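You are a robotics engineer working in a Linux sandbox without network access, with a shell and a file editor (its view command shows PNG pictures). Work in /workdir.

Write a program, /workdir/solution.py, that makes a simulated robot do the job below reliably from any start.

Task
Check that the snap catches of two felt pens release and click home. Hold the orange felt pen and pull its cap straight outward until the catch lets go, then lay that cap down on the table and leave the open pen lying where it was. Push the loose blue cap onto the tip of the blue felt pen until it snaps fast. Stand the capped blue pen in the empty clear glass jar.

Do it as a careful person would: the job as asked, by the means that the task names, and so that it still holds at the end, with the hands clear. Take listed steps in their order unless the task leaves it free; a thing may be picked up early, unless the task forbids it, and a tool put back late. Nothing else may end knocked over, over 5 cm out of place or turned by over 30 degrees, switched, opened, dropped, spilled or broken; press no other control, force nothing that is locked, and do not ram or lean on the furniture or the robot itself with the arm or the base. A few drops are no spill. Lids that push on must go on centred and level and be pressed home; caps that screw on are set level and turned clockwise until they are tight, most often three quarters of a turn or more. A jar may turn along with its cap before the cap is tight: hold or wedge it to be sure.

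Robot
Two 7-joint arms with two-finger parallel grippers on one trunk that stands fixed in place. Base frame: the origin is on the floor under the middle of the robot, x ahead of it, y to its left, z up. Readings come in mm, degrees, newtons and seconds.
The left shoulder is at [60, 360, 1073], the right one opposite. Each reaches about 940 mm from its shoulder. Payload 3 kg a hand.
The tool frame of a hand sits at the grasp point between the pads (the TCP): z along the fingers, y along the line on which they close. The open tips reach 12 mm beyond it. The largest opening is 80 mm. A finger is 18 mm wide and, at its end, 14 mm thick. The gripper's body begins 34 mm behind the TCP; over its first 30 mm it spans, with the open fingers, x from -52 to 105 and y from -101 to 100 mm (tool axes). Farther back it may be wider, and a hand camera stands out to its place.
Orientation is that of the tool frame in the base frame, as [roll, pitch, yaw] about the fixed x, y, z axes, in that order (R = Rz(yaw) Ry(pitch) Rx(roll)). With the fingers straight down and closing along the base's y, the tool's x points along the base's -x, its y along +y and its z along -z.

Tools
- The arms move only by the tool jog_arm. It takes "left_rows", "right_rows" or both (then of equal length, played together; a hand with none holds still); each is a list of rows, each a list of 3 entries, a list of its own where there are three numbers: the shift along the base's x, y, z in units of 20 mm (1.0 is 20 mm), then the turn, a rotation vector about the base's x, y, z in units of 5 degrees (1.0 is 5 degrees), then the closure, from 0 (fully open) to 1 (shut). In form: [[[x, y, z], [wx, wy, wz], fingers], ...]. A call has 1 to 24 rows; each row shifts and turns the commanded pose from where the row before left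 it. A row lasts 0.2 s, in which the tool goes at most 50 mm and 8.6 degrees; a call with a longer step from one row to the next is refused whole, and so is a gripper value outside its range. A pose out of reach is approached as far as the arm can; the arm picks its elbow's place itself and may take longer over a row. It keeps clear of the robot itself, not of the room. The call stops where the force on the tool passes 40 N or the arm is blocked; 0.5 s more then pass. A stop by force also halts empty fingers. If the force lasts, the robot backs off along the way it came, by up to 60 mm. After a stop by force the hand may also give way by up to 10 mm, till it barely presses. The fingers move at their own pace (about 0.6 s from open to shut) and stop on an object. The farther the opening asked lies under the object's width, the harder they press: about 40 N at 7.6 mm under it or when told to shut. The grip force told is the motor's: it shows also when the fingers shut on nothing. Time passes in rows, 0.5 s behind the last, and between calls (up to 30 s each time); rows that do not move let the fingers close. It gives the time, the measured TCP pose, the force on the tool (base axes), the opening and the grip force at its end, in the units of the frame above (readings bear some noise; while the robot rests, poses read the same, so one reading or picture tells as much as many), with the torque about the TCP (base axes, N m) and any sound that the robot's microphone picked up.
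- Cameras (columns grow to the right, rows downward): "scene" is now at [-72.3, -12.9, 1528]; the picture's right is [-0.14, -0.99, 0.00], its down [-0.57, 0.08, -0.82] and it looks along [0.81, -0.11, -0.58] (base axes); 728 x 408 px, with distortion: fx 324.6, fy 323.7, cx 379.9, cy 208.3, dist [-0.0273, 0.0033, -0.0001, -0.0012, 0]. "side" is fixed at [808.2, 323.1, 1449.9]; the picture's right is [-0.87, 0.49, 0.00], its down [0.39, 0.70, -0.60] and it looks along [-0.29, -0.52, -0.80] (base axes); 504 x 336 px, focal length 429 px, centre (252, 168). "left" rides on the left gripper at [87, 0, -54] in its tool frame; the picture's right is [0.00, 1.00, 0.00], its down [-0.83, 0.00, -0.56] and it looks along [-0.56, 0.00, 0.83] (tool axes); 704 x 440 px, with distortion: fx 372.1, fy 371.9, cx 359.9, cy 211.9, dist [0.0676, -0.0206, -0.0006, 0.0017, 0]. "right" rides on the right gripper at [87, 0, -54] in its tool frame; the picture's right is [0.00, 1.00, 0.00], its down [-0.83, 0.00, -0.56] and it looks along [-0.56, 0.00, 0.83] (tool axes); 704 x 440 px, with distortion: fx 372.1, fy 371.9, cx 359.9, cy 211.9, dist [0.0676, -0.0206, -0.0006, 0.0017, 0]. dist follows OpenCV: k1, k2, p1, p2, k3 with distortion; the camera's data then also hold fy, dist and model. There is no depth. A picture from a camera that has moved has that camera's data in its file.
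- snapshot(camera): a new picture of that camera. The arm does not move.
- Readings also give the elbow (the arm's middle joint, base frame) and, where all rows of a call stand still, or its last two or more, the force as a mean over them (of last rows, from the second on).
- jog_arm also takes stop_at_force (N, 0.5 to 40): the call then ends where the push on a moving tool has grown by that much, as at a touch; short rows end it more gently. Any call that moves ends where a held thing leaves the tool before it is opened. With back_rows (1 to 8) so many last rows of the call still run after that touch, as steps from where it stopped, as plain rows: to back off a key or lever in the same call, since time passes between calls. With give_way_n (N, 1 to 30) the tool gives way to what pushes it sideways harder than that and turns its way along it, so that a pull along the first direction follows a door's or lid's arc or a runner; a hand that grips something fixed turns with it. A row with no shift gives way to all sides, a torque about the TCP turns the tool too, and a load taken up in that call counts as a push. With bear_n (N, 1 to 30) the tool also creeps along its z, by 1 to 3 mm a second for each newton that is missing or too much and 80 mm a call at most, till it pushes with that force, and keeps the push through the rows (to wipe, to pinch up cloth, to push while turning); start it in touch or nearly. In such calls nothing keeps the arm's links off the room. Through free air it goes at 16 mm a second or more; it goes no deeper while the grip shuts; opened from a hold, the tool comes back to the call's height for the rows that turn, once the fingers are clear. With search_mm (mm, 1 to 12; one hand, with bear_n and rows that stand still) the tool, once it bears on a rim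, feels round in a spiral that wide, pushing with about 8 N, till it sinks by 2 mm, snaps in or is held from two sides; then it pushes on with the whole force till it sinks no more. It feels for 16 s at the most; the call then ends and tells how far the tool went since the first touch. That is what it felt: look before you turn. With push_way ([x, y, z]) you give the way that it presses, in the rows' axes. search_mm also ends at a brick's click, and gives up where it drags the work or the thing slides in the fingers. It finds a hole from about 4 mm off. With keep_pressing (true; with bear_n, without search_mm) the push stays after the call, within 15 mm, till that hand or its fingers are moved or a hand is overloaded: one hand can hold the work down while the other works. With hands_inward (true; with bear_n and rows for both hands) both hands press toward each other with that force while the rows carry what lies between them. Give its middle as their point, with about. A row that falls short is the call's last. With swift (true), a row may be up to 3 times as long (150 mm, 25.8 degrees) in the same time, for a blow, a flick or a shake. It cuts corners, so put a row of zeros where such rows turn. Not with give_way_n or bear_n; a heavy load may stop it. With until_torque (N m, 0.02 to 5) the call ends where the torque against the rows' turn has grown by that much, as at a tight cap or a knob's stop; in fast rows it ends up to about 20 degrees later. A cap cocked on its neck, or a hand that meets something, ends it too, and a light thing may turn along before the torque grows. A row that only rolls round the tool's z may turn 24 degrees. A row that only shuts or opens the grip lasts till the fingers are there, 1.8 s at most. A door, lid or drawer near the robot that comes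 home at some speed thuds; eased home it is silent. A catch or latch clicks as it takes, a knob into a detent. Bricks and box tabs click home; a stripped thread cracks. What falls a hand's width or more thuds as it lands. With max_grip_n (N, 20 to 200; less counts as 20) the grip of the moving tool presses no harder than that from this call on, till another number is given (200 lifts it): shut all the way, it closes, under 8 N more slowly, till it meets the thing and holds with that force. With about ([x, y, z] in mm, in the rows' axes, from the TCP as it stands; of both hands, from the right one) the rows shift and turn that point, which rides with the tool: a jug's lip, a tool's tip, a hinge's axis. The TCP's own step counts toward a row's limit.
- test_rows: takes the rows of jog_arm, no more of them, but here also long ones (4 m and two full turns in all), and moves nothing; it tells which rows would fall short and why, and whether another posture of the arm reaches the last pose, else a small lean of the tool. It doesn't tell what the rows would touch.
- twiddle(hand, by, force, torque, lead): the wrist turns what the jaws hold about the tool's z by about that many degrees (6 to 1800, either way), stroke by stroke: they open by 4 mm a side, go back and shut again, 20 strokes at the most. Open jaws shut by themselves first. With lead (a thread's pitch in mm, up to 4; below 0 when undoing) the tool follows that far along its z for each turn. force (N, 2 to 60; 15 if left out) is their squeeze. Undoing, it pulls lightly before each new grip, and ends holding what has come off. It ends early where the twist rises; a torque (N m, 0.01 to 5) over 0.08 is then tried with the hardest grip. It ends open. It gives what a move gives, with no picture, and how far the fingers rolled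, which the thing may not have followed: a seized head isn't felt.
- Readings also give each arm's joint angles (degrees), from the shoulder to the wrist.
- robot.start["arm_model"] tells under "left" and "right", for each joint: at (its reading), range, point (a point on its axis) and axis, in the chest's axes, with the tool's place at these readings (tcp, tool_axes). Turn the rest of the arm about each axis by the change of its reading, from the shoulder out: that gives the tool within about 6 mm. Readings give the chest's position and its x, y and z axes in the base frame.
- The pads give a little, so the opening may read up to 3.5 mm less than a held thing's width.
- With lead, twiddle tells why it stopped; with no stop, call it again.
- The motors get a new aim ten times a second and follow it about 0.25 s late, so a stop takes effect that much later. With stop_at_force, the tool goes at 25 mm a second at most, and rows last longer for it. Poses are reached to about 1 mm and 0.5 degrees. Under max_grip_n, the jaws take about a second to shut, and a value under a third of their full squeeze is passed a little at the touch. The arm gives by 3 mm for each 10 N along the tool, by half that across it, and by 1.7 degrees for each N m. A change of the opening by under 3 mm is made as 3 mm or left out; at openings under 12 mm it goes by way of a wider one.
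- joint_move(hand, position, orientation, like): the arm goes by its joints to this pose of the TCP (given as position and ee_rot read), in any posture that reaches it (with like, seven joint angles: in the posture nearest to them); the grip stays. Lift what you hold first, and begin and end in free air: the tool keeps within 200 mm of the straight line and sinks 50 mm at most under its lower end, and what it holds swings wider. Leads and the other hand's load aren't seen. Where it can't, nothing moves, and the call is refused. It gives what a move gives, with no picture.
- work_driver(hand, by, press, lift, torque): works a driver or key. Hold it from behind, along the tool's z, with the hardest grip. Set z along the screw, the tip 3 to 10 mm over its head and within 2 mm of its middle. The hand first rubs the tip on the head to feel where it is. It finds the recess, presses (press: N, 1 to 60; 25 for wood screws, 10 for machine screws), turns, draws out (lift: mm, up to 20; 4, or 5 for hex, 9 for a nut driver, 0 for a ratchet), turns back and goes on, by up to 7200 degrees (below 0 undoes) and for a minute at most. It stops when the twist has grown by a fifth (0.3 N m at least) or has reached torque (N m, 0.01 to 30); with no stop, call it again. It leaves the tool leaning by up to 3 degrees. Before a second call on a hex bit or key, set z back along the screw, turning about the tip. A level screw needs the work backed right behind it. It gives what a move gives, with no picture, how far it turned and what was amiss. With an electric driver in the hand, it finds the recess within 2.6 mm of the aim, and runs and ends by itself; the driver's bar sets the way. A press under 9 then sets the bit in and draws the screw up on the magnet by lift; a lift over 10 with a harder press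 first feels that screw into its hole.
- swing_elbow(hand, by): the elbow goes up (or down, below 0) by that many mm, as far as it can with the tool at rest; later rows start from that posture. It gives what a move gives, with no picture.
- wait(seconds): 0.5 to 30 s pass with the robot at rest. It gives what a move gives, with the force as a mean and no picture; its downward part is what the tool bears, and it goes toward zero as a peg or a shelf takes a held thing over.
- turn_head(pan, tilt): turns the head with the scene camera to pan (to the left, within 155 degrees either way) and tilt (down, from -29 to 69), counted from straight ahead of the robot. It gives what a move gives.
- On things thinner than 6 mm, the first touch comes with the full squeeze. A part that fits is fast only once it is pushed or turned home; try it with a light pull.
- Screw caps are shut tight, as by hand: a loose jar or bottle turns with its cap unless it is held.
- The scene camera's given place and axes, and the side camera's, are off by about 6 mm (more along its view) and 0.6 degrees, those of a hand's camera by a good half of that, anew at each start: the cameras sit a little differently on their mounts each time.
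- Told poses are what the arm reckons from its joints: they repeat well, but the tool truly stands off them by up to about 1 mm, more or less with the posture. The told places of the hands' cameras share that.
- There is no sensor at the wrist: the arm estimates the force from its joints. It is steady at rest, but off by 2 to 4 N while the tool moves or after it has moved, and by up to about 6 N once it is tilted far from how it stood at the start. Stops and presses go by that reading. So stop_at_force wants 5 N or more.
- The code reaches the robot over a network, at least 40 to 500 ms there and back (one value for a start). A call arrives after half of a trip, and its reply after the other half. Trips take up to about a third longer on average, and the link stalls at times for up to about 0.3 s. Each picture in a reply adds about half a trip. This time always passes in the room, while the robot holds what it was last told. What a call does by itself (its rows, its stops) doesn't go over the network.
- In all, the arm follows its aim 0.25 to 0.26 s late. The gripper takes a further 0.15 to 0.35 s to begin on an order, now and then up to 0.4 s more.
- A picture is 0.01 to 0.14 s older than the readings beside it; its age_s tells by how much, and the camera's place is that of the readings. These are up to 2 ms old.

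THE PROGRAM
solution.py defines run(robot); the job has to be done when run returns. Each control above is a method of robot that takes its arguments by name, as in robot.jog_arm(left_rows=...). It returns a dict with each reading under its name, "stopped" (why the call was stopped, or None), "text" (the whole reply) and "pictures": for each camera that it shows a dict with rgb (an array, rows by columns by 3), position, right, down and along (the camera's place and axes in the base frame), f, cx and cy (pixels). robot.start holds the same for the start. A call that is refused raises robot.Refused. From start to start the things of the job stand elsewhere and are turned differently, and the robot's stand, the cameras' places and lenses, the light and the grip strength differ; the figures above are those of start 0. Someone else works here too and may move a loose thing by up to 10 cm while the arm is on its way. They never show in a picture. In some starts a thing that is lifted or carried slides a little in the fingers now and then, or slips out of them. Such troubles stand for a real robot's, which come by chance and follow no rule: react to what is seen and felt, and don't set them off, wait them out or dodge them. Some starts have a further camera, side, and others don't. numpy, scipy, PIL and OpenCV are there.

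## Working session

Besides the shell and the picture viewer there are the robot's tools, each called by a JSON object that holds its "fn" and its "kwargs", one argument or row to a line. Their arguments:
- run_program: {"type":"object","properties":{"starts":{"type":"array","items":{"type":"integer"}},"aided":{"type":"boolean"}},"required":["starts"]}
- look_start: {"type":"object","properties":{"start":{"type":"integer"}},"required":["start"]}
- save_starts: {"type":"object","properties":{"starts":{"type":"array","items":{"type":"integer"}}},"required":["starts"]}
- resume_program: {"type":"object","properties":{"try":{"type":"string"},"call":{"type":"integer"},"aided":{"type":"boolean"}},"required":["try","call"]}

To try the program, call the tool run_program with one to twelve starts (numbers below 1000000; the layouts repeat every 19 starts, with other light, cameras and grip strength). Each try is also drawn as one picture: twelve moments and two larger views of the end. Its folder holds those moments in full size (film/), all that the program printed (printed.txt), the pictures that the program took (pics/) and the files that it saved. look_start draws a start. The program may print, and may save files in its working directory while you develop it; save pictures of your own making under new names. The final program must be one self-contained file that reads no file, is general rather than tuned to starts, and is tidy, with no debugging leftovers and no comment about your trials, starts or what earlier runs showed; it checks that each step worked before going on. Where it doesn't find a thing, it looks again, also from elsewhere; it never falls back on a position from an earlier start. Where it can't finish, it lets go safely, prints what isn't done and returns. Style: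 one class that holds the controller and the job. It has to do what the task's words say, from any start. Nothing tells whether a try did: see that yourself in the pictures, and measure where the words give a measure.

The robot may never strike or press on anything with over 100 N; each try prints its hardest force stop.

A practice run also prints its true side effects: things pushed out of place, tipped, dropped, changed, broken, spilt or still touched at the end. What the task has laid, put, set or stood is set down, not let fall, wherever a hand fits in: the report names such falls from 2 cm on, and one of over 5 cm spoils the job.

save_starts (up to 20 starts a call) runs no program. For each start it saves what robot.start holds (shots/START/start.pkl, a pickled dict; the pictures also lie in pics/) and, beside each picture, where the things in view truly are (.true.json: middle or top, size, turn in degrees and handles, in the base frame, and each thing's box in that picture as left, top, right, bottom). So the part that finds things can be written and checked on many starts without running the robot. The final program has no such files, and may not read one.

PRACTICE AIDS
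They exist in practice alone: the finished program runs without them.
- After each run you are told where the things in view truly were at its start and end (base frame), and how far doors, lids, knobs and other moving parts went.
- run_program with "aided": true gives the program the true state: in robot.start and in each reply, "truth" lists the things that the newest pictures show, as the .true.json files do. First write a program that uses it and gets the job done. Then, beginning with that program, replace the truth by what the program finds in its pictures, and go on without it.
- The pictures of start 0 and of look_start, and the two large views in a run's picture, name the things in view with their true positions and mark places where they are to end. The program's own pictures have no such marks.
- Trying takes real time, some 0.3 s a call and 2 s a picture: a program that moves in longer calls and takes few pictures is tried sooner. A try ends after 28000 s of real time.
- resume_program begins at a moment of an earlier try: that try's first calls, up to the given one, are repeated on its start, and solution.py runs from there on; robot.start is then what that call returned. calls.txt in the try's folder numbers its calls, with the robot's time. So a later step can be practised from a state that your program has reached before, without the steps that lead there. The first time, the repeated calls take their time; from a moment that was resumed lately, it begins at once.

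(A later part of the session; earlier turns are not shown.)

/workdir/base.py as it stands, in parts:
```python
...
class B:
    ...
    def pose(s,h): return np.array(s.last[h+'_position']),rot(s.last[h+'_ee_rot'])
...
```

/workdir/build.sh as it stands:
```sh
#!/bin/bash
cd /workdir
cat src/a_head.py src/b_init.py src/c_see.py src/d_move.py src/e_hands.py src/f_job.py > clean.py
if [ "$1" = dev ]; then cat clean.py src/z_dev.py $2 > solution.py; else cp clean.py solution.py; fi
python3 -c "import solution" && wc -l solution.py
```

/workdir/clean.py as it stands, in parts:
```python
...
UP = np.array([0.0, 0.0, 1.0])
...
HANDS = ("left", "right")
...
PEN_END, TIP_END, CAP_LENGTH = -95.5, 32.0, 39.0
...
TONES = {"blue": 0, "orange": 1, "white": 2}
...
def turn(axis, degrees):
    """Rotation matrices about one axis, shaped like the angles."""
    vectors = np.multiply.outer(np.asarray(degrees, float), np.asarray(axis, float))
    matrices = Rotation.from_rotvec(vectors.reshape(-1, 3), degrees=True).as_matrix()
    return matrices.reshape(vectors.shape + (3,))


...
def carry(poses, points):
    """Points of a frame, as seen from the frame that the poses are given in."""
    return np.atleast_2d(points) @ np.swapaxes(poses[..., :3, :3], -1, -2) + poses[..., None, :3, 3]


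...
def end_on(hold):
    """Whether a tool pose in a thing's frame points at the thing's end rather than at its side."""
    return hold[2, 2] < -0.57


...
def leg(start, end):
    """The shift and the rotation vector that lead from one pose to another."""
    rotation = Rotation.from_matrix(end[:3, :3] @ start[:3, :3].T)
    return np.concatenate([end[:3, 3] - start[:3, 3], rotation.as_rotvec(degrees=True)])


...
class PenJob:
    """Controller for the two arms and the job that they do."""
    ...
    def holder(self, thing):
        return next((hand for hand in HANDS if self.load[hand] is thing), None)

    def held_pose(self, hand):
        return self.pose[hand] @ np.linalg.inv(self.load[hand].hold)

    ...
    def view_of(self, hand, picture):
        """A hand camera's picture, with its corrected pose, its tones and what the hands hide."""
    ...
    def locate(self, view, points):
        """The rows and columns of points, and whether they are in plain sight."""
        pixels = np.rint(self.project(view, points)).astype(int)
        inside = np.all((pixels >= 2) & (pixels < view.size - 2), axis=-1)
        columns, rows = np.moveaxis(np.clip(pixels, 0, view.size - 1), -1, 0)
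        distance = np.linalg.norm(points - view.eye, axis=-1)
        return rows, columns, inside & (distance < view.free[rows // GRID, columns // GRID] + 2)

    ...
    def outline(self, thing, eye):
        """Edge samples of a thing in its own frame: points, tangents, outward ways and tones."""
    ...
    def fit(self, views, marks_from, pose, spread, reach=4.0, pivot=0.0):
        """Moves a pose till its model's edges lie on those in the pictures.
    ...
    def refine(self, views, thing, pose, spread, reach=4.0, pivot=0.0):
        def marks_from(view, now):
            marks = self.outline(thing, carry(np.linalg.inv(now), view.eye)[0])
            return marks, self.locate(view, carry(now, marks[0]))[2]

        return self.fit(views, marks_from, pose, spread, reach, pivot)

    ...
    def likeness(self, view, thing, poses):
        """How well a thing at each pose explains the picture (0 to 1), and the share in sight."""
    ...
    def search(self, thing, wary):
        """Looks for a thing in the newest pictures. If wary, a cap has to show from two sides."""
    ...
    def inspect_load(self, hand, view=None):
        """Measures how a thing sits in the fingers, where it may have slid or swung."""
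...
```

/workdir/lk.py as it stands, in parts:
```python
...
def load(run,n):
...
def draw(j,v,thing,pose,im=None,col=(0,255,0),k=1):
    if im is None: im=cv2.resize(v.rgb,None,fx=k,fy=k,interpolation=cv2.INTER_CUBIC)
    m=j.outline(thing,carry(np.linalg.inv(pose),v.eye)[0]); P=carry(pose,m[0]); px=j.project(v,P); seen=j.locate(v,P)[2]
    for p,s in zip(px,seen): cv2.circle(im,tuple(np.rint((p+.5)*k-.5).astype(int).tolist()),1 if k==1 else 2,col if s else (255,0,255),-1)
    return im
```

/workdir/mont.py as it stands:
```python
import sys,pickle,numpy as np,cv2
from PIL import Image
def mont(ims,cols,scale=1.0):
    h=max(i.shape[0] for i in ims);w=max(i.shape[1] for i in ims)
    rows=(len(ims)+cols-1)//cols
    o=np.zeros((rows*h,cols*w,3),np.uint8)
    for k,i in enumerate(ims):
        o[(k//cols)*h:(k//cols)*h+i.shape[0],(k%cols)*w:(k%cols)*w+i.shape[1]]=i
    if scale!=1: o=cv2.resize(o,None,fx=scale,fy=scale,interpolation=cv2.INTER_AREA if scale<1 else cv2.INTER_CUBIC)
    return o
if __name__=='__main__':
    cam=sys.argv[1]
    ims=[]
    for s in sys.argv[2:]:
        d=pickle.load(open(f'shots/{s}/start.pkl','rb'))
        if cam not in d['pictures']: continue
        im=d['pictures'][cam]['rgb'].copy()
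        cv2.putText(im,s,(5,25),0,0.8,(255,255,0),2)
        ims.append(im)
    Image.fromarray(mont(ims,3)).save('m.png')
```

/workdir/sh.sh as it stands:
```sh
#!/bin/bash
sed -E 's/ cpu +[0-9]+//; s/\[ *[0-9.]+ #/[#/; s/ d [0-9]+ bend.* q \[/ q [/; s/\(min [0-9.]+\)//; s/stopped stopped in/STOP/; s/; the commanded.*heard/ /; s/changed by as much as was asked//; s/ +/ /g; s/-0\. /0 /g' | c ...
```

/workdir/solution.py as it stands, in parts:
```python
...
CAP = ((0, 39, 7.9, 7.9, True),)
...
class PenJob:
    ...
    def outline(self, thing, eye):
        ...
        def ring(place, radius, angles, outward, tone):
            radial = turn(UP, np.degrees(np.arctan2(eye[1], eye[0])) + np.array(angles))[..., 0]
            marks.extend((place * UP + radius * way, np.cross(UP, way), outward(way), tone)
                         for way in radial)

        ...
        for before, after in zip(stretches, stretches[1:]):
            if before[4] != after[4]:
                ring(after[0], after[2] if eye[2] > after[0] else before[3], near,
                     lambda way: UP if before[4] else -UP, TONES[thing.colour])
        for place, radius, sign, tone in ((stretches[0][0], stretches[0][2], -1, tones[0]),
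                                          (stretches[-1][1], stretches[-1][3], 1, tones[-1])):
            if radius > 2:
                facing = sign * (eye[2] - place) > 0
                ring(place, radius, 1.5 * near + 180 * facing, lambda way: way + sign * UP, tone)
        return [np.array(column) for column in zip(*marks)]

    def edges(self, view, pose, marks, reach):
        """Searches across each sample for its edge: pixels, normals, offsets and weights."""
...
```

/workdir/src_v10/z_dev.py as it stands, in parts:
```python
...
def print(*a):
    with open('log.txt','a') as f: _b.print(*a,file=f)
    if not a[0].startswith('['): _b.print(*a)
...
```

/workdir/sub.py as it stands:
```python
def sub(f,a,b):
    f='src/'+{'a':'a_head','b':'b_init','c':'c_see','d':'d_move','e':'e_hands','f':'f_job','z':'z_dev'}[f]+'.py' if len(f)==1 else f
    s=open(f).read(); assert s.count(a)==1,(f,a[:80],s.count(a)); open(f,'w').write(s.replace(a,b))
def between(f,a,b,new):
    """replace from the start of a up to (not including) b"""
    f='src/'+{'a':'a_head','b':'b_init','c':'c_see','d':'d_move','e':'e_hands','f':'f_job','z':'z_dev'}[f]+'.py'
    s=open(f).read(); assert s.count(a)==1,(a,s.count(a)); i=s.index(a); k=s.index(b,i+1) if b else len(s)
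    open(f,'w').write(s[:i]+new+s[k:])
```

```bash
cd /workdir; awk '/Faked/{f=1} f' runs/051_start2/log.txt | grep -v -E "detect|travel .* free|there|>> survey|>> recover" | ./sh.sh 150 | sed -n '1,95p'
```

```text
Faked a slide
[#102] >> lower left
[#104] STOP row 16 (left hand): the force on the tool None
[#104] let go left [299.7 -78.5 748.5] [-0.2, 0.7, 0.8] [299.5 -80.8 709.5]
Setback: the blue cap slid in the left hand.
[#107] let go left [299.8 -56.8 805. ] [-0.4, 0.7, -1.3] 
[#108] let go right [ 437.7 -333.3 898.5] [1.2, -0.7, 1.1] 
[#115] >> push_cap_on
[#115] >> pick left blue cap
[#119] travel left to the blue cap cost 3.1 [300. -59. 847.] z [0 -0.17 -0.99] x [ 0. 0.99 -0.17] q [ 60 12 1 146 18 14 -46]
[#122] travel left to the blue cap cost 2.7 [299. -71. 794.] z [ 0.01 -0.18 -0.98] x [ 0. 0.98 -0.18] q [ 60 22 4 142 24 7 -51]
[#127] seized left 15.7 38.7 off [-0.8 -0.2 -0.4 -0.2 0.2 0.1]
[#129] inspect left blue cap sup 0.83 change [-6.9 0.1 5.9 0 -4.8 0. ] at [299.5 -84.6 779. ] ax [0. 0.09 1. ]
[#129] >> pick right blue pen
[#133] travel right to the blue pen cost 2.5 [ 351. -148. 832.] z [-0.18 -0.01 -0.98] x [-0.98 0.01 0.18] q [ 71 4 -34 157 16 29 22]
[#136] travel right to the blue pen cost 2.4 [ 341. -150. 777.] z [-0.17 0. -0.99] x [-0.99 0.01 0.17] q [ 66 15 -24 156 38 21 6]
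[#141] seized right 12.2 39.3 off [ 0.4 -0.2 0.5 -0.2 0.2 0.1]
[#143] inspect right blue pen sup 0.78 change [-0.3 0.1 3.2 0 -2. 0.1] at [ 318.7 -148.9 770.4] ax [-1. 0.01 -0.03]
[#143] >> meet right
[#147] travel right to meet the other cost 4.3 [ 409. -107. 822.] z [-0.19 0.82 -0.54] x [-0.1 0.53 0.84] q [ 43 20 -24 144 89 65 21]
[#149] travel left to the other's blue pen cost 1.3 [392. 3. 917.] z [ 0.05 -0.72 -0.69] x [ 0.87 0.37 -0.33] q [ 25 2 19 146 101 29 -198]
[#150] inspect right blue pen sup 0.76 change [-0.3 0.2 0.3 0 -0.1 0.1] at [406.2 -88.6 827.8] ax [-0.13 0.69 0.71]
[#151] inspect left blue cap sup 0.72 change [-1.2 0.2 0.8 -0.1 -0.5 0. ] at [389.1 -10.7 906.9] ax [-0.12 0.69 0.71]
[#151] sight left [-1.9 -1.2 2.6 1.8 0.2 0.1] at [404.2 -89.1 829.7] ax [-0.13 0.67 0.73]
[#153] inspect left blue cap sup 0.78 change [ 0.2 0.1 0 0 0.2 0 ] at [391.7 -26.9 897.9] ax [-0.13 0.67 0.73]
[#153] sight left [-0.7 -1.7 2.9 1.7 0.2 0.1] at [404.4 -89.4 829.6] ax [-0.13 0.67 0.73]
[#155] STOP row 7 (left hand): the force on the tool None
[#156] shift 4.0 [-1.3, 4.1, 4.4] [3.6, -2.6, -2.8]
[#157] shift 4.0 [-2.7, 8.1, 8.7] [4.6, -5.4, -6.2]
[#158] shift 4.0 [0.6, 2.5, 0.3] [1.9, -0.7, 0.2]
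[#159] shift 4.0 [1.0, 3.8, -0.8] [0.2, -1.5, -0.4]
[#160] shift 4.0 [1.1, 3.5, -0.1] [-1.1, -2.1, -1.0]
[#161] shift 4.0 [2.3, 4.7, -0.3] [-1.8, -2.4, -0.3]
[#162] shift 4.0 [2.3, 3.5, -0.7] [-1.5, -2.0, -0.6]
[#163] shift 4.0 [1.7, 3.0, -0.4] [-1.3, -1.7, -0.4]
[#164] shift 4.0 [2.0, 3.5, -1.0] [-1.7, -2.1, -0.8]
[#165] shift 4.0 [1.4, 3.7, -0.8] [-1.8, -2.0, -0.9]
[#166] shift 4.0 [1.4, 3.7, -1.2] [-1.9, -2.2, -0.7]
[#167] shift 4.0 [2.6, 4.3, -0.6] [-1.9, -2.6, -0.3]
Setback: the blue cap did not snap on.
[#168] >> push_cap_on
[#168] >> meet right
[#172] travel right to meet the other cost 4.2 [397. -91. 814.] z [-0.06 0.85 -0.52] x [0.01 0.52 0.86] q [ 44 20 -21 148 102 62 20]
[#174] travel left to the other's blue pen cost 1.1 [402. 18. 912.] z [-0.07 -0.72 -0.7 ] x [ 0.83 0.35 -0.44] q [ 27 3 12 146 87 37 -186]
[#175] inspect right blue pen sup 0.73 change [ 0.1 0 -0.5 0 0.5 0. ] at [397.9 -72.8 820.5] ax [0. 0.68 0.73]
[#176] inspect left blue cap sup 0.67 change [ 0.1 0.1 -0.2 0 0.2 0. ] at [397.2 5.3 902.2] ax [0 0.68 0.73]
[#176] sight left [-1.3 -0.1 3.1 1.6 0.1 -0.1] at [396.5 -72.3 823. ] ax [0. 0.66 0.75]
[#178] inspect left blue cap sup 0.72 change [0 0. 0. 0. 0.1 0 ] at [396.9 -10.7 893.2] ax [0. 0.66 0.75]
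[#178] sight left [-0.8 -0.4 3.5 1.6 0 0. ] at [396.4 -72.3 822.9] ax [0. 0.66 0.75]
[#181] shift 4.0 [1.8, 4.7, -1.5] [-1.1, -2.3, 1.7]
[#182] shift 4.0 [1.4, 4.0, -1.9] [-1.1, -1.9, 2.0]
[#183] shift 4.0 [1.6, 4.1, -0.9] [-1.3, -1.7, 2.1]
[#184] shift 4.0 [1.3, 5.6, 2.5] [0.1, -5.4, -1.9]
[#185] shift 4.0 [2.2, 3.1, -0.7] [-0.2, -3.9, 0.1]
[#186] shift 4.0 [2.8, 3.3, 0.8] [-0.5, -3.5, -0.9]
[#187] shift 4.0 [0.7, 4.7, -1.4] [0.1, -3.0, 0.8]
Setback: the blue cap did not snap on.
[#188] >> unload left
[#188] >> put_down left
[#192] travel left to set the blue cap down cost 8.9 [313. -35. 800.] z [ 0.05 -0.08 -1. ] x [-0.5 0.86 -0.09] q [ 82 20 -20 144 29 12 -24]
[#193] inspect left blue cap sup 0.67 change [ 0.9 0 -0.6 0. 0.6 0 ] at [316.7 -39.7 784.9] ax [0 -0.01 1. ]
[#194] >> lower left
[#196] STOP row 15 (left hand): the force on the tool None
[#196] let go left [313.7 -35.6 749.4] [-1.1, 1.5, 3.2] [316.9 -40.2 714.3]
[#200] >> unload right
[#200] >> put_down right
[#204] travel right to set the blue pen down cost 2.2 [ 354. -120. 782.] z [-0.2 0. -0.98] x [-0.98 0 0.2 ] q [ 75 19 -32 150 40 28 6]
[#205] inspect right blue pen sup 0.78 change [0 0.1 -0.3 0 0.5 0.1] at [ 337.3 -119. 772.8] ax [-1. 0. 0.01]
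[#206] >> lower right
[#208] STOP row 11 (right hand): the force on the tool None
[#208] let go right [ 354.8 -119.6 735.8] [1.5, -0.9, 1.2] [ 306.2 -119.4 725.6]
[#218] >> push_cap_on
[#218] >> pick left blue cap
[#222] travel left to the blue cap cost 2.5 [313. -33. 850.] z [0 0. -1.] x [-1. 0 0.] q [ 88 12 -29 143 14 26 48]
[#225] travel left to the blue cap cost 2.5 [314. -32. 794.] z [ 0. 0 -1.] x [-1. 0 -0.] q [ 82 22 -21 142 24 19 40]
[#230] seized left 16.1 39.0 off [-0.5 -0.8 0. -0.1 0. -0.4]
[#232] inspect left blue cap sup 0.83 change [-1.4 0 0.7 0 0.3 0 ] at [315.3 -32. 781.8] ax [ 0.01 0 1. ]
[#232] >> pick right blue pen
[#236] travel right to the blue pen cost 2.2 [ 369. -123. 832.] z [-0.17 0. -0.99] x [-0.99 0 0.17] q [ 88 10 -49 152 27 32 15]
[#239] travel right to the blue pen cost 2.1 [ 360. -123. 777.] z [-0.18 0 -0.98] x [-0.98 0. 0.18] q [ 80 21 -36 149 45 28 2]
[#244] seized right 12.4 39.3 off [ 0.2 0. -0.9 0.1 0.2 0.1]
[#246] inspect right blue pen sup 0.74 change [-0.5 0.2 1.9 0 -1.9 0.1] at [ 337. -122.8 770.3] ax [-1. 0. -0.03]
[#246] >> meet right
[#250] travel right to meet the other cost 4.4 [375. -17. 822.] z [ 0.14 0.86 -0.5 ] x [0.22 0.46 0.86] q [ 61 18 -22 150 131 55 25]
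[#252] travel left to the other's blue pen cost 0.9 [410. 78. 921.] z [-0.24 -0.63 -0.74] x [-0.81 -0.3 0.51] q [ 42 0 -15 146 63 49 7]
[#253] inspect right blue pen sup 0.70 change [-0.2 0.1 0. 0 0.1 0.2] at [380.9 -0.3 829.1] ax [0.25 0.63 0.74]
[#254] inspect left blue cap sup 0.72 change [ 0.5 0. -0.3 -0.1 0.3 0. ] at [408.2 71.8 912.6] ax [0.25 0.63 0.74]
[#254] sight left [-0.6 -1.6 -0.6 1.1 0.2 -0.5] at [380. -1.4 828.1] ax [0.26 0.61 0.75]
[#256] inspect left blue cap sup 0.72 change [ 0.2 0. -0.2 0 0.2 0. ] at [404.5 55.6 897.9] ax [0.26 0.61 0.75]
[#256] sight left [ 0.3 -1.7 -0.1 0.9 0.2 -0.5] at [380.2 -1.4 828.3] ax [0.26 0.61 0.75]
[#259] shift 4.0 [0.9, 2.2, 1.7] [-0.4, 0.2, -0.9]
[#260] shift 4.0 [0.9, 5.6, 6.1] [-0.3, -3.6, -4.5]
[#261] shift 4.0 [2.5, 7.5, 8.8] [-0.3, -5.7, -7.6]
[#262] shift 4.0 [2.5, 9.5, 12.5] [-1.7, -8.3, -11.1]
[#263] stopped None heard snap
```

```bash
cd /workdir; python3 - <<'E'
from lk import *
from mont import mont
ims=[]
for n in (129,151,153,176,178,232):
    j,v,d=load('runs/051_start2',n); h=d['hand']; t=j.load[h]
    im=draw(j,v,t,j.held_pose(h),k=2)
    print(n,h,t.name,'cap mouth in tool',np.linalg.inv(t.hold)[:3,3].round(1),np.linalg.inv(t.hold)[:3,2].round(2),'mount',j.mount[h][:3,3].round(1))
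    im=im[300:880,480:960].copy(); cv2.putText(im,str(n),(5,25),0,0.8,(255,255,0),2); ims.append(im)
Image.fromarray(mont(ims,3,0.9)).save('m.png')
E
```

```text
129 left blue cap cap mouth in tool [ 4.9  0.  29.6] [-0.17  0.   -0.98] mount [ 86.6  -1.8 -51.4]
151 left blue cap cap mouth in tool [-2.   0.1 35.5] [-0.09 -0.   -1.  ] mount [ 86.6  -1.8 -51.4]
153 left blue cap cap mouth in tool [-3.2  0.3 36.3] [-0.08 -0.   -1.  ] mount [ 86.6  -1.8 -51.4]
176 left blue cap cap mouth in tool [-3.1  0.4 36.2] [-0.08 -0.   -1.  ] mount [ 86.6  -1.8 -51.4]
178 left blue cap cap mouth in tool [-3.   0.5 36. ] [-0.09 -0.   -1.  ] mount [ 86.6  -1.8 -51.4]
232 left blue cap cap mouth in tool [ 0.  0. 30.] [-0.  0. -1.] mount [ 86.6  -1.8 -51.4]
```

View /workdir/m.png

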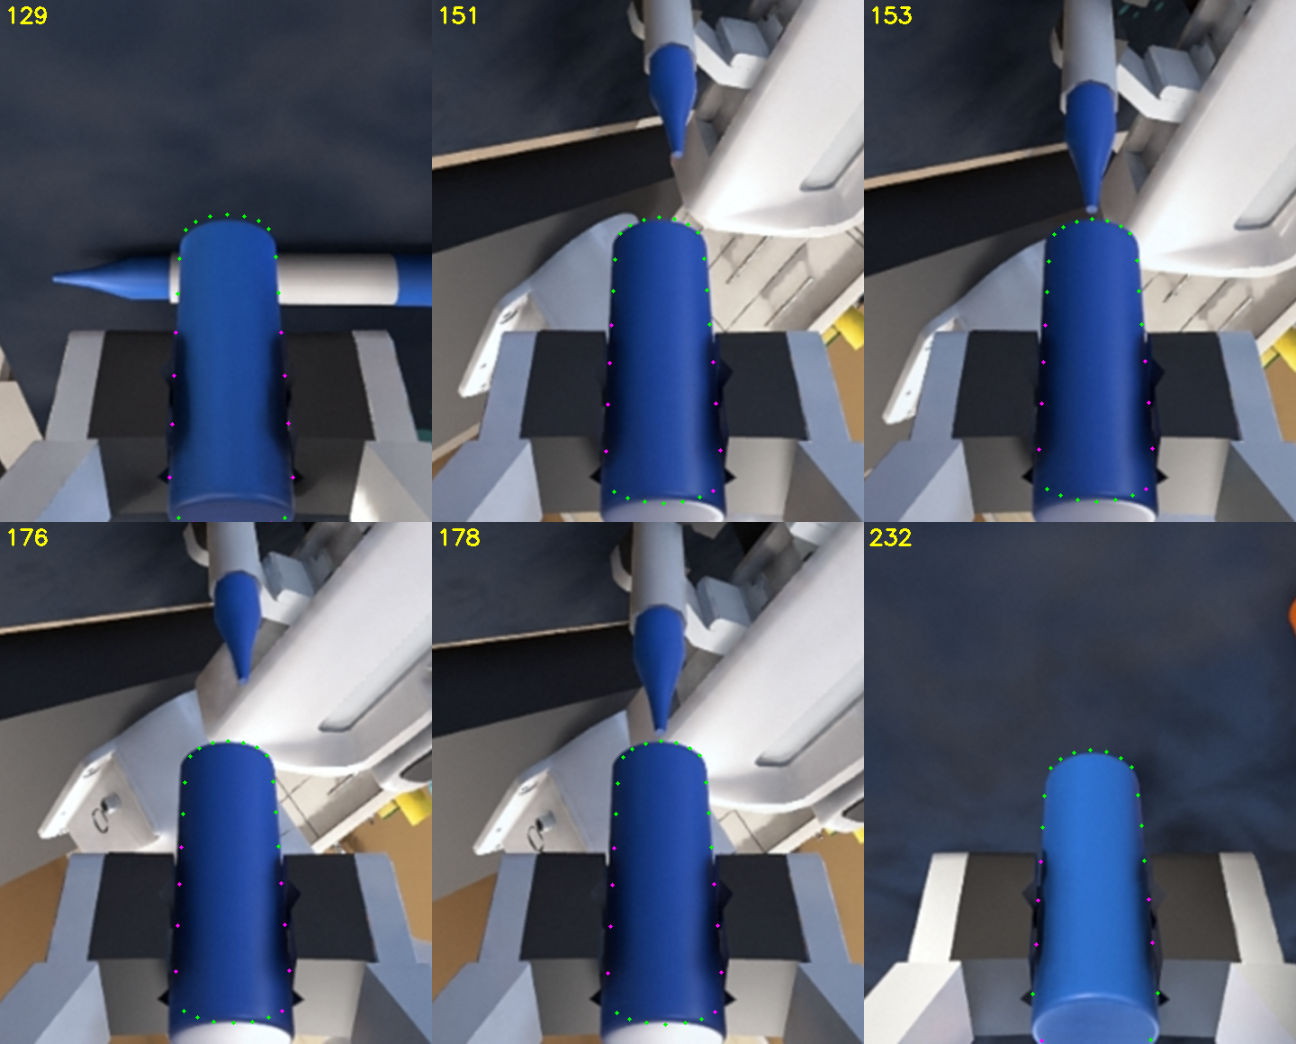

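```bash
cd /workdir; grep -H "inspect .* cap " runs/0[1-5]*/log.txt | python3 -c "
import sys,re,numpy as np
n=0;big=[]
for l in sys.stdin:
    m=re.search(r'runs/(\w+)/.*#(\d+) .*inspect (\w+) (\w+) cap sup ([\d.]+) change \[(.*?)\]',l)
    g=np.array(m.group(6).split(),float); n+=1
    if np.linalg.norm(g[:3])>3.5 and m.group(1)>='018': big.append(f'{m.group(1)}#{m.group(2)} {m.group(4)} {m.group(5)} x{g[0]:.0f} z{g[2]:.0f} r{g[4]:.0f}')
print(n,len(big)); print('; '.join(big))"
grep -c "did not snap" runs/0[1-5]*/printed.txt | grep -v ":0"
python3 - <<'E'
from lk import *
j,v,d=load('runs/051_start2',129); h='left'; t=j.load[h]
rf=j.refine
def r(views,thing,pose,spread,reach=4.,pivot=0.):
    o=rf(views,thing,pose,spread,reach,pivot)
    if reach==1.0:
        marks=j.outline(thing,carry(np.linalg.inv(o[0]),v.eye)[0]); seen=j.locate(v,carry(o[0],marks[0]))[2]
        print((np.linalg.inv(j.pose[h])@o[0])[:3,3].round(1),round(o[1],2),seen.sum(),np.round(j.likeness(v,thing,o[0]),2))
    return o
j.refine=r; j.inspect_load(h,v)
E
```

```text
592 27
018_start28#119 blue 0.95 x2 z18 r-4; 018_start29#45 orange 1.00 x-0 z4 r7; 019_start41#129 blue 1.00 x4 z-4 r-0; 019_start43#104 blue 0.78 x-4 z5 r-0; 019_start43#117 blue 1.00 x4 z-5 r1; 019_start44#82 blue 0.78 x-5 z7 r-1; 019_start44#104 blue 0.89 x3 z-4 r1; 019_start45#82 blue 0.96 x3 z-6 r3; 020_start18#127 blue 0.94 x2 z-4 r1; 020_start9#128 blue 1.00 x-7 z8 r0; 021_start10#103 orange 0.72 x2 z-5 r1; 021_start10#107 orange 1.00 x-2 z3 r0; 021_start14#88 blue 0.58 x6 z-5 r3; 023_start10#46 orange 0.75 x18 z5 r-2; 023_start3#141 blue 1.00 x2 z-3 r-1; 028_start113#84 blue 0.61 x-4 z0 r-3; 028_start113#106 blue 0.89 x3 z-3 r3; 028_start116#99 blue 0.86 x9 z7 r1; 028_start116#210 blue 1.00 x1 z9 r-0; 028_start116#303 blue 0.88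 x-3 z2 r12; 028_start116#323 blue 0.89 x3 z-2 r-11; 029_start116#159 blue 0.79 x1 z-5 r-6; 029_start127#61 orange 0.33 x-6 z-5 r0; 029_start129#135 blue 1.00 x2 z4 r-0; 029_start131#84 blue 0.95 x-3 z6 r-2; 041_start218#1 blue 0.62 x7 z9 r1; 051_start2#129 blue 0.83 x-7 z6 r-5
runs/018_start27/printed.txt:1
runs/019_start43/printed.txt:1
runs/020_start13/printed.txt:3
runs/020_start4/printed.txt:1
runs/051_start2/printed.txt:2
[ 1.7  0.1 31.5] 0.67 15 [0.95 1.  ]
[ 3.8  0.1 29.4] 0.61 11 [0.89 1.  ]
[ 1.7  0.1 31.5] 0.67 15 [0.95 1.  ]
[ 3.8  0.1 29.4] 0.61 11 [0.89 1.  ]
[ 3.8  0.  29.3] 0.67 13 [0.89 1.  ]
[ 4.4  0.  28.6] 0.67 13 [0.89 1.  ]
[-2.3  0.2 35.8] 0.74 19 [1. 1.]
[-2.4  0.1 35.9] 0.74 19 [1. 1.]
[-2.   0.1 35.5] 0.83 18 [1. 1.]
[ 5.3 -0.  32.5] 0.56 18 [1. 1.]
```

```bash
cd /workdir; ./build.sh >/dev/null; cat > e_cap.py <<'E'
from lk import *
import copy
def cases():
    if os.path.exists('/tmp/capcases.pkl'): return pickle.load(open('/tmp/capcases.pkl','rb'))
    out=[]
    for run in sorted(glob.glob('runs/0[1-5]*')):
        if run<'runs/018' or not os.path.exists(run+'/pics/000_left.png'): continue
        nominal={}; count={'left':0,'right':0}
        pics={h:sorted(glob.glob(f'{run}/pics/*_{h}.png')) for h in HANDS}
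        for f in sorted(glob.glob(run+'/look*.pkl')):
            d=pickle.load(open(f,'rb')); h=d['hand']; count[h]+=1; L=d['state']['load']
            for e in HANDS:
                if not L[e] or L[e].shape!='cap': nominal.pop(e,None)
                elif e not in nominal or (e==h and not end_on(L[e].hold) and np.abs(leg(nominal[e],L[e].hold)[3:]).max()>90): nominal[e]=L[e].hold
            if L[h] and L[h].shape=='cap' and count[h]<len(pics[h]): out.append((f,pics[h][count[h]],nominal[h]))
    pickle.dump(out,open('/tmp/capcases.pkl','wb')); return out
def get(c):
    f,p,nom=c; d=pickle.load(open(f,'rb')); j=PenJob.__new__(PenJob); j.__dict__.update(d['state']); j.reading=d['reading']
    pic=dict(d['pic']); pic['rgb']=np.array(Image.open(p).convert('RGB')); h=d['hand']; j.load[h].hold=nom
    v=j.view_of(h,pic); v.rgb=pic['rgb']; return j,v,h
def result(j,v,h,nom):
    t=j.load[h]; t.hold=nom; s=j.inspect_load(h,v); g=leg(np.linalg.inv(nom),np.linalg.inv(t.hold)); return np.r_[g,s]
base=PenJob.outline
def variant(ends):
    def outline(self,thing,eye):
        m=base(self,thing,eye)
        if thing.shape!='cap' or not self.holder(thing): return m
        rows=list(zip(*m))
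        for place,sign in ((0,-1),(CAP_LENGTH,1)):
            if sign in ends and sign*(eye[2]-place)>0:
                for way in turn(UP,np.degrees(np.arctan2(eye[1],eye[0]))+np.linspace(-40,40,7))[...,0]:
                    rows.append((place*UP+7.9*way,np.cross(UP,way),sign*UP,TONES[thing.colour]))
        return [np.array(c) for c in zip(*rows)]
    return outline
if __name__=='__main__':
    C=cases(); k=int(sys.argv[1]); R=[]
    for c in C[k::2]:
        j,v,h=get(c); r=[]
        for o in (base,variant((1,)),variant((1,-1))):
            PenJob.outline=o; r.append(result(j,v,h,c[2]))
        R.append((c[0],end_on(c[2]),j.load[h].name,np.array(r)))
    pickle.dump(R,open(f'/tmp/capres{k}.pkl','wb'))
E
export OMP_NUM_THREADS=1 OPENBLAS_NUM_THREADS=1; python3 -c "import e_cap; print(len(e_cap.cases()))"; (timeout 550 python3 e_cap.py 0 & timeout 550 python3 e_cap.py 1; wait) 2>&1 | tail -3
cat > e_cap2.py <<'E'
import pickle,numpy as np
np.set_printoptions(suppress=True,linewidth=200)
R=sorted(sum((pickle.load(open(f'/tmp/capres{k}.pkl','rb')) for k in (0,1)),[]),key=lambda r:r[0])
for eo in (True,False):
    A=np.array([r[3] for r in R if r[1]==eo]); print('end-on' if eo else 'side',len(A))
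    for v in range(A.shape[1]):
        a=A[:,v]; ray=a[:,:3]@np.array([-.7,0,.7]); n=np.linalg.norm(a[:,:3],axis=1)
        print(v,'ray pct',np.percentile(ray,[2,10,50,90,98]).round(1),'|d|>3.5:',(n>3.5).sum(),'>5:',(n>5).sum(),'rot>4:',(np.abs(a[:,4])>4).sum(),'sup',np.percentile(a[:,6],[2,10,50]).round(2))
E
python3 e_cap2.py
```

```text
483
end-on 263
0 ray pct [-3.9 -1.5 -0.1  2.5  8. ] |d|>3.5: 28 >5: 20 rot>4: 1 sup [0.61 0.67 0.95]
1 ray pct [-5.9 -3.3 -0.5  1.5  5. ] |d|>3.5: 37 >5: 20 rot>4: 40 sup [0.61 0.7  0.96]
2 ray pct [-5.9 -3.3 -0.5  1.5  5. ] |d|>3.5: 37 >5: 20 rot>4: 40 sup [0.61 0.7  0.96]
side 220
0 ray pct [-2.5 -1.3  0.1  1.5  2.9] |d|>3.5: 14 >5: 6 rot>4: 7 sup [0.52 0.72 0.94]
1 ray pct [-2.2 -1.3  0.1  1.6  3.3] |d|>3.5: 16 >5: 7 rot>4: 8 sup [0.52 0.65 0.83]
2 ray pct [-2.2 -1.2  0.5  4.1  6.6] |d|>3.5: 34 >5: 18 rot>4: 22 sup [0.55 0.65 0.8 ]
```

```bash
cd /workdir; python3 - <<'E'
import pickle,numpy as np,e_cap
from lk import *
R=sorted(sum((pickle.load(open(f'/tmp/capres{k}.pkl','rb')) for k in (0,1)),[]),key=lambda r:r[0])
C={c[0]:c for c in e_cap.cases()}
import collections
by=collections.defaultdict(list)
for f,eo,nm,r in R:
    if eo:
        nom=C[f][2]; T=np.linalg.inv(nom); lean=int(round(np.degrees(np.arctan2(T[0,2],-T[2,2]))/10)*10); by[lean].append(r)
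        if np.linalg.norm(r[0,:3])>3.5: print(f[5:-4].replace('/look','#'),lean,' | '.join(f'{a[0]:.0f} {a[2]:.0f} r{a[4]:.0f} s{a[6]:.2f}' for a in r[:2]))
for l in sorted(by):
    A=np.array(by[l]); print(l,len(A),'v0',np.median(A[:,0,[0,2,4,6]],axis=0).round(1),A[:,0,[0,2,4]].std(axis=0).round(1),'v1',np.median(A[:,1,[0,2,4,6]],axis=0).round(1),A[:,1,[0,2,4]].std(axis=0).round(1))
E
```

```text
018_start28#119 -10 2 18 r-4 s0.95 | 2 18 r-3 s0.93
019_start43#082 -20 -3 3 r-0 s0.83 | 1 -2 r1 s0.85
019_start44#082 -20 -5 7 r-1 s0.78 | -2 2 r-0 s0.78
019_start44#106 -20 -2 3 r-1 s0.89 | -2 3 r0 s1.00
019_start45#082 -30 3 -6 r3 s0.96 | 3 -6 r3 s0.96
019_start45#105 -30 3 -6 r2 s0.96 | 3 -6 r2 s0.96
019_start45#107 -30 3 -6 r2 s0.95 | 3 -6 r2 s0.95
020_start18#127 -30 3 -4 r1 s0.94 | 3 -4 r1 s0.94
020_start9#128 -30 -4 7 r-0 s1.00 | -4 7 r0 s1.00
020_start9#130 -30 -4 7 r-0 s1.00 | -4 7 r0 s1.00
021_start14#088 -30 6 -5 r3 s0.58 | 6 -5 r3 s0.58
022_start103#105 -10 2 -3 r2 s0.83 | 2 -3 r1 s1.00
022_start103#107 -10 2 -3 r1 s0.83 | 2 -3 r1 s1.00
023_start24#114 -20 -2 3 r0 s0.94 | -0 2 r6 s1.00
028_start113#084 0 -4 0 r-3 s0.61 | 0 -4 r0 s1.00
028_start116#099 -20 9 7 r1 s0.86 | 12 4 r9 s0.79
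028_start116#210 -20 1 9 r-0 s1.00 | 4 7 r7 s0.92
029_start129#135 -30 2 5 r-0 s1.00 | 2 5 r-0 s1.00
029_start129#143 -30 2 5 r1 s1.00 | 2 5 r1 s1.00
029_start129#145 -30 1 5 r-1 s0.94 | 1 5 r2 s1.00
029_start131#084 -30 -3 6 r-2 s0.95 | -2 5 r-1 s0.96
029_start131#106 -30 -3 7 r-0 s1.00 | -2 7 r0 s1.00
029_start131#108 -30 -3 7 r-0 s1.00 | -2 7 r0 s1.00
051_start2#129 -10 -7 6 r-5 s0.83 | -0 -1 r1 s0.90
051_start2#151 -10 -7 6 r-3 s0.78 | -0 -1 r1 s1.00
051_start2#176 -10 -4 3 r-2 s0.78 | -0 -1 r1 s1.00
051_start2#178 -10 -6 5 r-3 s0.78 | -0 -1 r1 s1.00
051_start2#193 -10 -5 5 r-2 s0.78 | 0 -1 r2 s1.00
-30 104 v0 [0.1 0.  0.2 1. ] [1.6 2.4 0.8] v1 [0.1 0.1 0.2 1. ] [1.5 2.3 0.7]
-20 90 v0 [-0.5 -0.3 -0.4  1. ] [1.5 1.9 0.6] v1 [ 0.2 -0.9  1.   1. ] [1.9 1.8 2.9]
-10 13 v0 [-0.2 -0.8 -0.4  0.8] [3.4 5.6 1.9] v1 [-0.1 -1.1  1.1  1. ] [1.  5.3 1.1]
0 44 v0 [-0.8 -0.4 -0.2  0.9] [1.  0.9 0.7] v1 [-0.6 -0.3  0.5  0.8] [0.8 1.2 0.8]
10 12 v0 [ 0.2 -1.1  0.5  0.9] [0.6 0.4 0.4] v1 [ 0.5 -1.2  0.4  0.9] [0.7 0.5 0.6]
```

```bash
cd /workdir; python3 - <<'E'
s=open('e_cap.py').read()
s=s.replace("sign*(eye[2]-place)>0:","sign*(eye[2]-place)>15 and end_on(thing.hold):")
s=s.replace('''        for o in (base,variant((1,)),variant((1,-1))):
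            PenJob.outline=o; r.append''','''        for o,fl in ((base,18),(variant((1,)),18),(base,11),(variant((1,)),11)):
            PenJob.outline=o; PenJob.fit=FIT[fl]; r.append''')
s=s.replace("base=PenJob.outline","""base=PenJob.outline
import textwrap
_src=open('clean.py').read(); _f=textwrap.dedent(_src[_src.index('    def fit('):_src.index('    def refine(')])
FIT={}
for _k in (18,11):
    exec(_f.replace('len(met), 18',f'len(met), {_k}')); FIT[_k]=fit""")
open('e_cap.py','w').write(s)
E
export OMP_NUM_THREADS=1 OPENBLAS_NUM_THREADS=1; (timeout 570 python3 e_cap.py 0 & timeout 570 python3 e_cap.py 1; wait) 2>&1 | tail -3; python3 e_cap2.py; python3 - <<'E'
import pickle,numpy as np
R=sorted(sum((pickle.load(open(f'/tmp/capres{k}.pkl','rb')) for k in (0,1)),[]),key=lambda r:r[0])
for f,eo,nm,r in R:
    if np.ptp(r[:,[0,2]],axis=0).max()>2.5: print(f[5:-4].replace('/look','#'),'end' if eo else 'side',' | '.join(f'{a[0]:.0f} {a[2]:.0f} r{a[4]:.0f} s{a[6]:.2f}' for a in r))
E
```

```text
end-on 263
0 ray pct [-3.9 -1.5 -0.1  2.5  8. ] |d|>3.5: 28 >5: 20 rot>4: 1 sup [0.61 0.67 0.95]
1 ray pct [-3.8 -1.9 -0.2  2.1  5.9] |d|>3.5: 20 >5: 15 rot>4: 0 sup [0.61 0.68 0.95]
2 ray pct [-3.9 -1.5 -0.1  2.   6.8] |d|>3.5: 22 >5: 17 rot>4: 0 sup [0.75 0.9  1.  ]
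3 ray pct [-3.8 -1.8 -0.2  2.   5.9] |d|>3.5: 19 >5: 15 rot>4: 0 sup [0.68 0.78 1.  ]
side 220
0 ray pct [-2.5 -1.3  0.1  1.5  2.9] |d|>3.5: 14 >5: 6 rot>4: 7 sup [0.52 0.72 0.94]
1 ray pct [-2.5 -1.3  0.1  1.5  2.9] |d|>3.5: 14 >5: 6 rot>4: 7 sup [0.52 0.72 0.94]
2 ray pct [-2.5 -1.3  0.1  1.4  2.6] |d|>3.5: 13 >5: 6 rot>4: 5 sup [0.64 0.87 1.  ]
3 ray pct [-2.5 -1.3  0.1  1.4  2.6] |d|>3.5: 13 >5: 6 rot>4: 5 sup [0.64 0.87 1.  ]
019_start43#082 end -3 3 r-0 s0.83 | 1 -2 r1 s0.85 | -3 3 r-0 s0.88 | 1 -2 r1 s0.85
019_start44#082 end -5 7 r-1 s0.78 | -2 2 r-1 s0.78 | -5 7 r-1 s0.78 | -2 2 r-1 s0.78
022_start103#083 end 1 -2 r1 s0.68 | 2 -3 r2 s0.95 | -4 4 r-2 s0.65 | 2 -3 r2 s0.95
028_start113#084 end -4 0 r-3 s0.61 | 0 -4 r0 s1.00 | -1 -3 r-2 s0.71 | 0 -4 r0 s1.00
028_start116#099 end 9 7 r1 s0.86 | 5 12 r1 s1.00 | 9 7 r1 s0.86 | 5 12 r1 s1.00
051_start2#129 end -7 6 r-5 s0.83 | -0 -1 r1 s0.90 | -1 -0 r-0 s1.00 | -0 -1 r1 s0.90
051_start2#151 end -7 6 r-3 s0.78 | -0 -1 r1 s1.00 | -2 0 r-1 s1.00 | -0 -1 r1 s1.00
051_start2#176 end -4 3 r-2 s0.78 | -0 -1 r1 s1.00 | -1 -1 r-0 s1.00 | -0 -1 r1 s1.00
051_start2#178 end -6 5 r-3 s0.78 | -0 -1 r1 s1.00 | -1 0 r0 s1.00 | -0 -1 r1 s1.00
051_start2#193 end -5 5 r-2 s0.78 | 0 -1 r2 s1.00 | -1 -0 r-0 s1.00 | 0 -1 r2 s1.00
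```

```bash
cd /workdir; python3 - <<'E'
from sub import *
sub('c','''                ring(place, radius, 1.5 * near + 180 * facing, lambda way: way + sign * UP, tone)
''','''                ring(place, radius, 1.5 * near + 180 * facing, lambda way: way + sign * UP, tone)
        if stretches is CAP and self.holder(thing) and end_on(thing.hold) and eye[2] > CAP_LENGTH + 15:
            ring(CAP_LENGTH, CAP[0][3], near, lambda way: UP, tones[0])  # the closed end's near rim
''')
E
./build.sh; awk 'length>104{print FILENAME": "FNR": "length}' solution.py
for r in 029_start131 020_start9 019_start45; do echo $r; awk '/>> push_cap_on/{f=1} f' runs/$r/log.txt | grep -E "inspect .* cap|sight|shift|snap|STOP|stopped" | ./sh.sh 105 | sed 's/ at \[.*//' | head -11; done
python3 - <<'E'
from lk import *
from mont import mont
ims=[]
for r,n in (('029_start131',84),('029_start131',108),('020_start9',130),('019_start45',107)):
    j,v,d=load('runs/'+r,n); h=d['hand']; t=j.load[h]
    im=draw(j,v,t,j.held_pose(h),k=3)
    im=im[560:1320,860:1300].copy(); cv2.putText(im,f'{r} {n}',(5,25),0,0.8,(255,255,0),2); ims.append(im)
Image.fromarray(mont(ims,4,0.75)).save('m.png')
E
```

```text
1638 solution.py
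029_start131
[#84] inspect left blue cap sup 0.95 change [-2.9 -0.3 5.9 0.1 -2.2 -0.1]
[#106] inspect left blue cap sup 1.00 change [-0.5 0. 2.3 0. -0.2 0 ]
[#106] sight left [-1.8 -2.6 0.6 1. 1.3 0.2]
[#108] inspect left blue cap sup 1.00 change [-0.1 0. 0.1 0. -0.2 0 ]
[#108] sight left [-2.1 -2.7 1. 1.2 1. 0.5]
[#111] shift 4.0 [0.9, -0.8, 4.9] [-1.1, 0.3, -4.2]
[#112] shift 4.0 [-4.7, -0.3, 8.1] [3.9, -0.5, -9.3]
[#113] shift 4.0 [-6.7, 1.1, 10.0] [6.6, 0.3, -10.4]
[#114] stopped None heard snap
[#114] shift 4.0 [-12.4, 3.4, 13.2] [9.6, -2.3, -12.6]
[#115] shift 10.9 [-0.8, -0.8, 2.5] [2.3, -2.6, -4.5]
020_start9
[#128] inspect left blue cap sup 1.00 change [-7. 0.1 8.5 0 0.1 0. ]
[#128] sight left [-3.9 0.6 -4. 0.5 1.1 -0.1]
[#130] inspect left blue cap sup 1.00 change [-0.3 0. 0.3 0 -0.6 0. ]
[#130] sight left [-3.6 0.5 -3.6 0.5 1.2 -0.1]
[#133] shift 4.0 [-4.2, -2.3, -0.4] [0.0, 2.0, -0.6]
[#134] shift 4.0 [-6.5, -0.3, 2.8] [3.7, -0.1, -4.0]
[#135] shift 4.0 [-9.4, 2.7, 6.9] [6.1, -1.6, -8.2]
[#136] shift 4.0 [-13.3, 4.2, 10.2] [9.2, -3.3, -12.5]
[#137] shift 2.5 [-14.6, 4.9, 14.1] [11.0, -4.9, -15.2]
[#138] stopped None heard snap
[#138] shift 2.5 [-16.4, 5.5, 15.2] [12.3, -4.9, -17.0]
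019_start45
[#82] inspect left blue cap sup 0.96 change [ 3.2 0. -5.6 -0.1 2.6 0. ]
[#105] inspect left blue cap sup 0.96 change [ 0.3 0. -0.3 0 -0.2 0. ]
[#105] sight left [ 0.7 -1.1 0.9 0 -0.2 0.1]
[#107] inspect left blue cap sup 0.96 change [ 0. 0. 0 0 -0.1 0. ]
[#107] sight left [ 0.6 -1.7 -0.4 -0.1 -0.4 0.2]
[#110] shift 4.0 [0.3, 0.1, 5.6] [1.4, -2.1, -2.2]
[#111] shift 4.0 [0.1, 2.3, 10.1] [1.5, -4.3, -6.6]
[#112] shift 4.0 [0.6, 3.8, 13.7] [1.1, -6.2, -10.1]
[#113] shift 4.0 [0.7, 4.9, 17.4] [0.5, -7.1, -14.1]
[#114] stopped None heard snap
[#114] shift 2.5 [0.7, 6.7, 18.7] [0.3, -8.1, -15.3]
```

View /workdir/m.png

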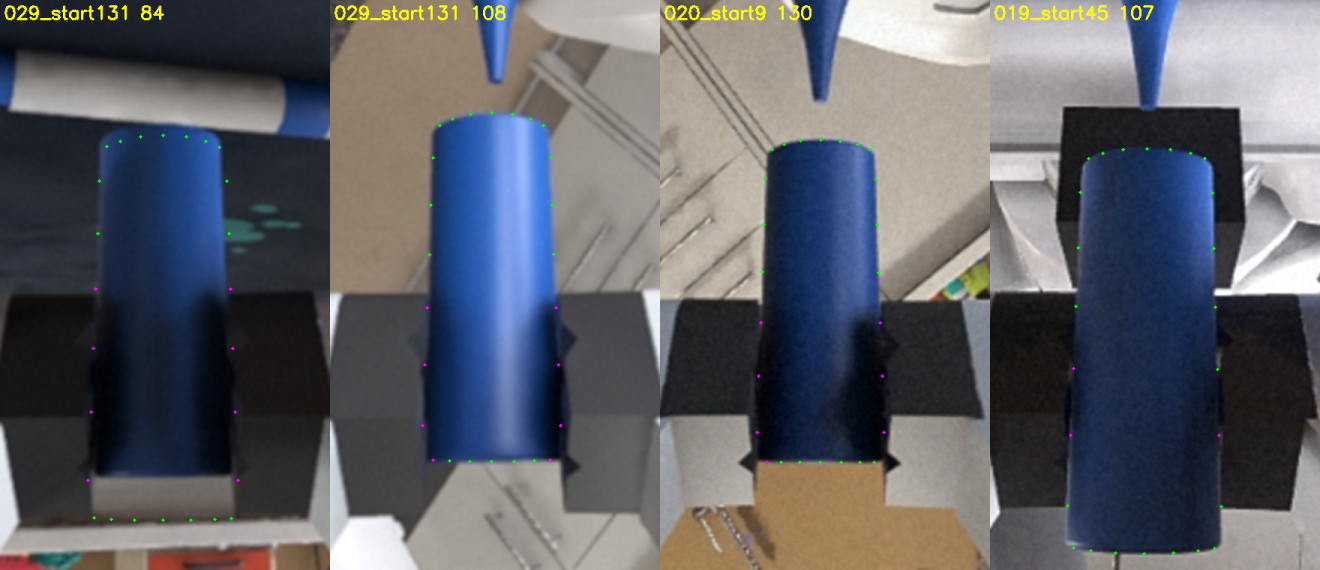

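```bash
cd /workdir; ./build.sh; cp solution.py clean_v11.py; cp -r src src_v11; python3 mock.py 0 10 15 | cut -c1-120
```

```text
1638 solution.py
The job is done.
0 l:2 l:2 l:4 r:3 r:2 ocap l:1 open l:5 l:5 r:5 r:4 r:3 l:2 l:1 bpen sim 127s calls 71 cpu 3s
The job is done.
10 l:10 l:10 l:16 r:15 l:2 ocap PASS r:5 open l:16 l:15 l:8 open l:2 l:2 r:2 r:2 r:3 l:1 l:0 bpen sim 170s calls 86 cpu 
The job is done.
15 l:2 l:2 l:4 r:2 r:5 ocap l:3 open r:2 r:2 PASS r:5 bpen l:3 l:3 r:4 r:3 l:1 r:1 r:0 bpen sim 154s calls 84 cpu 3s
```

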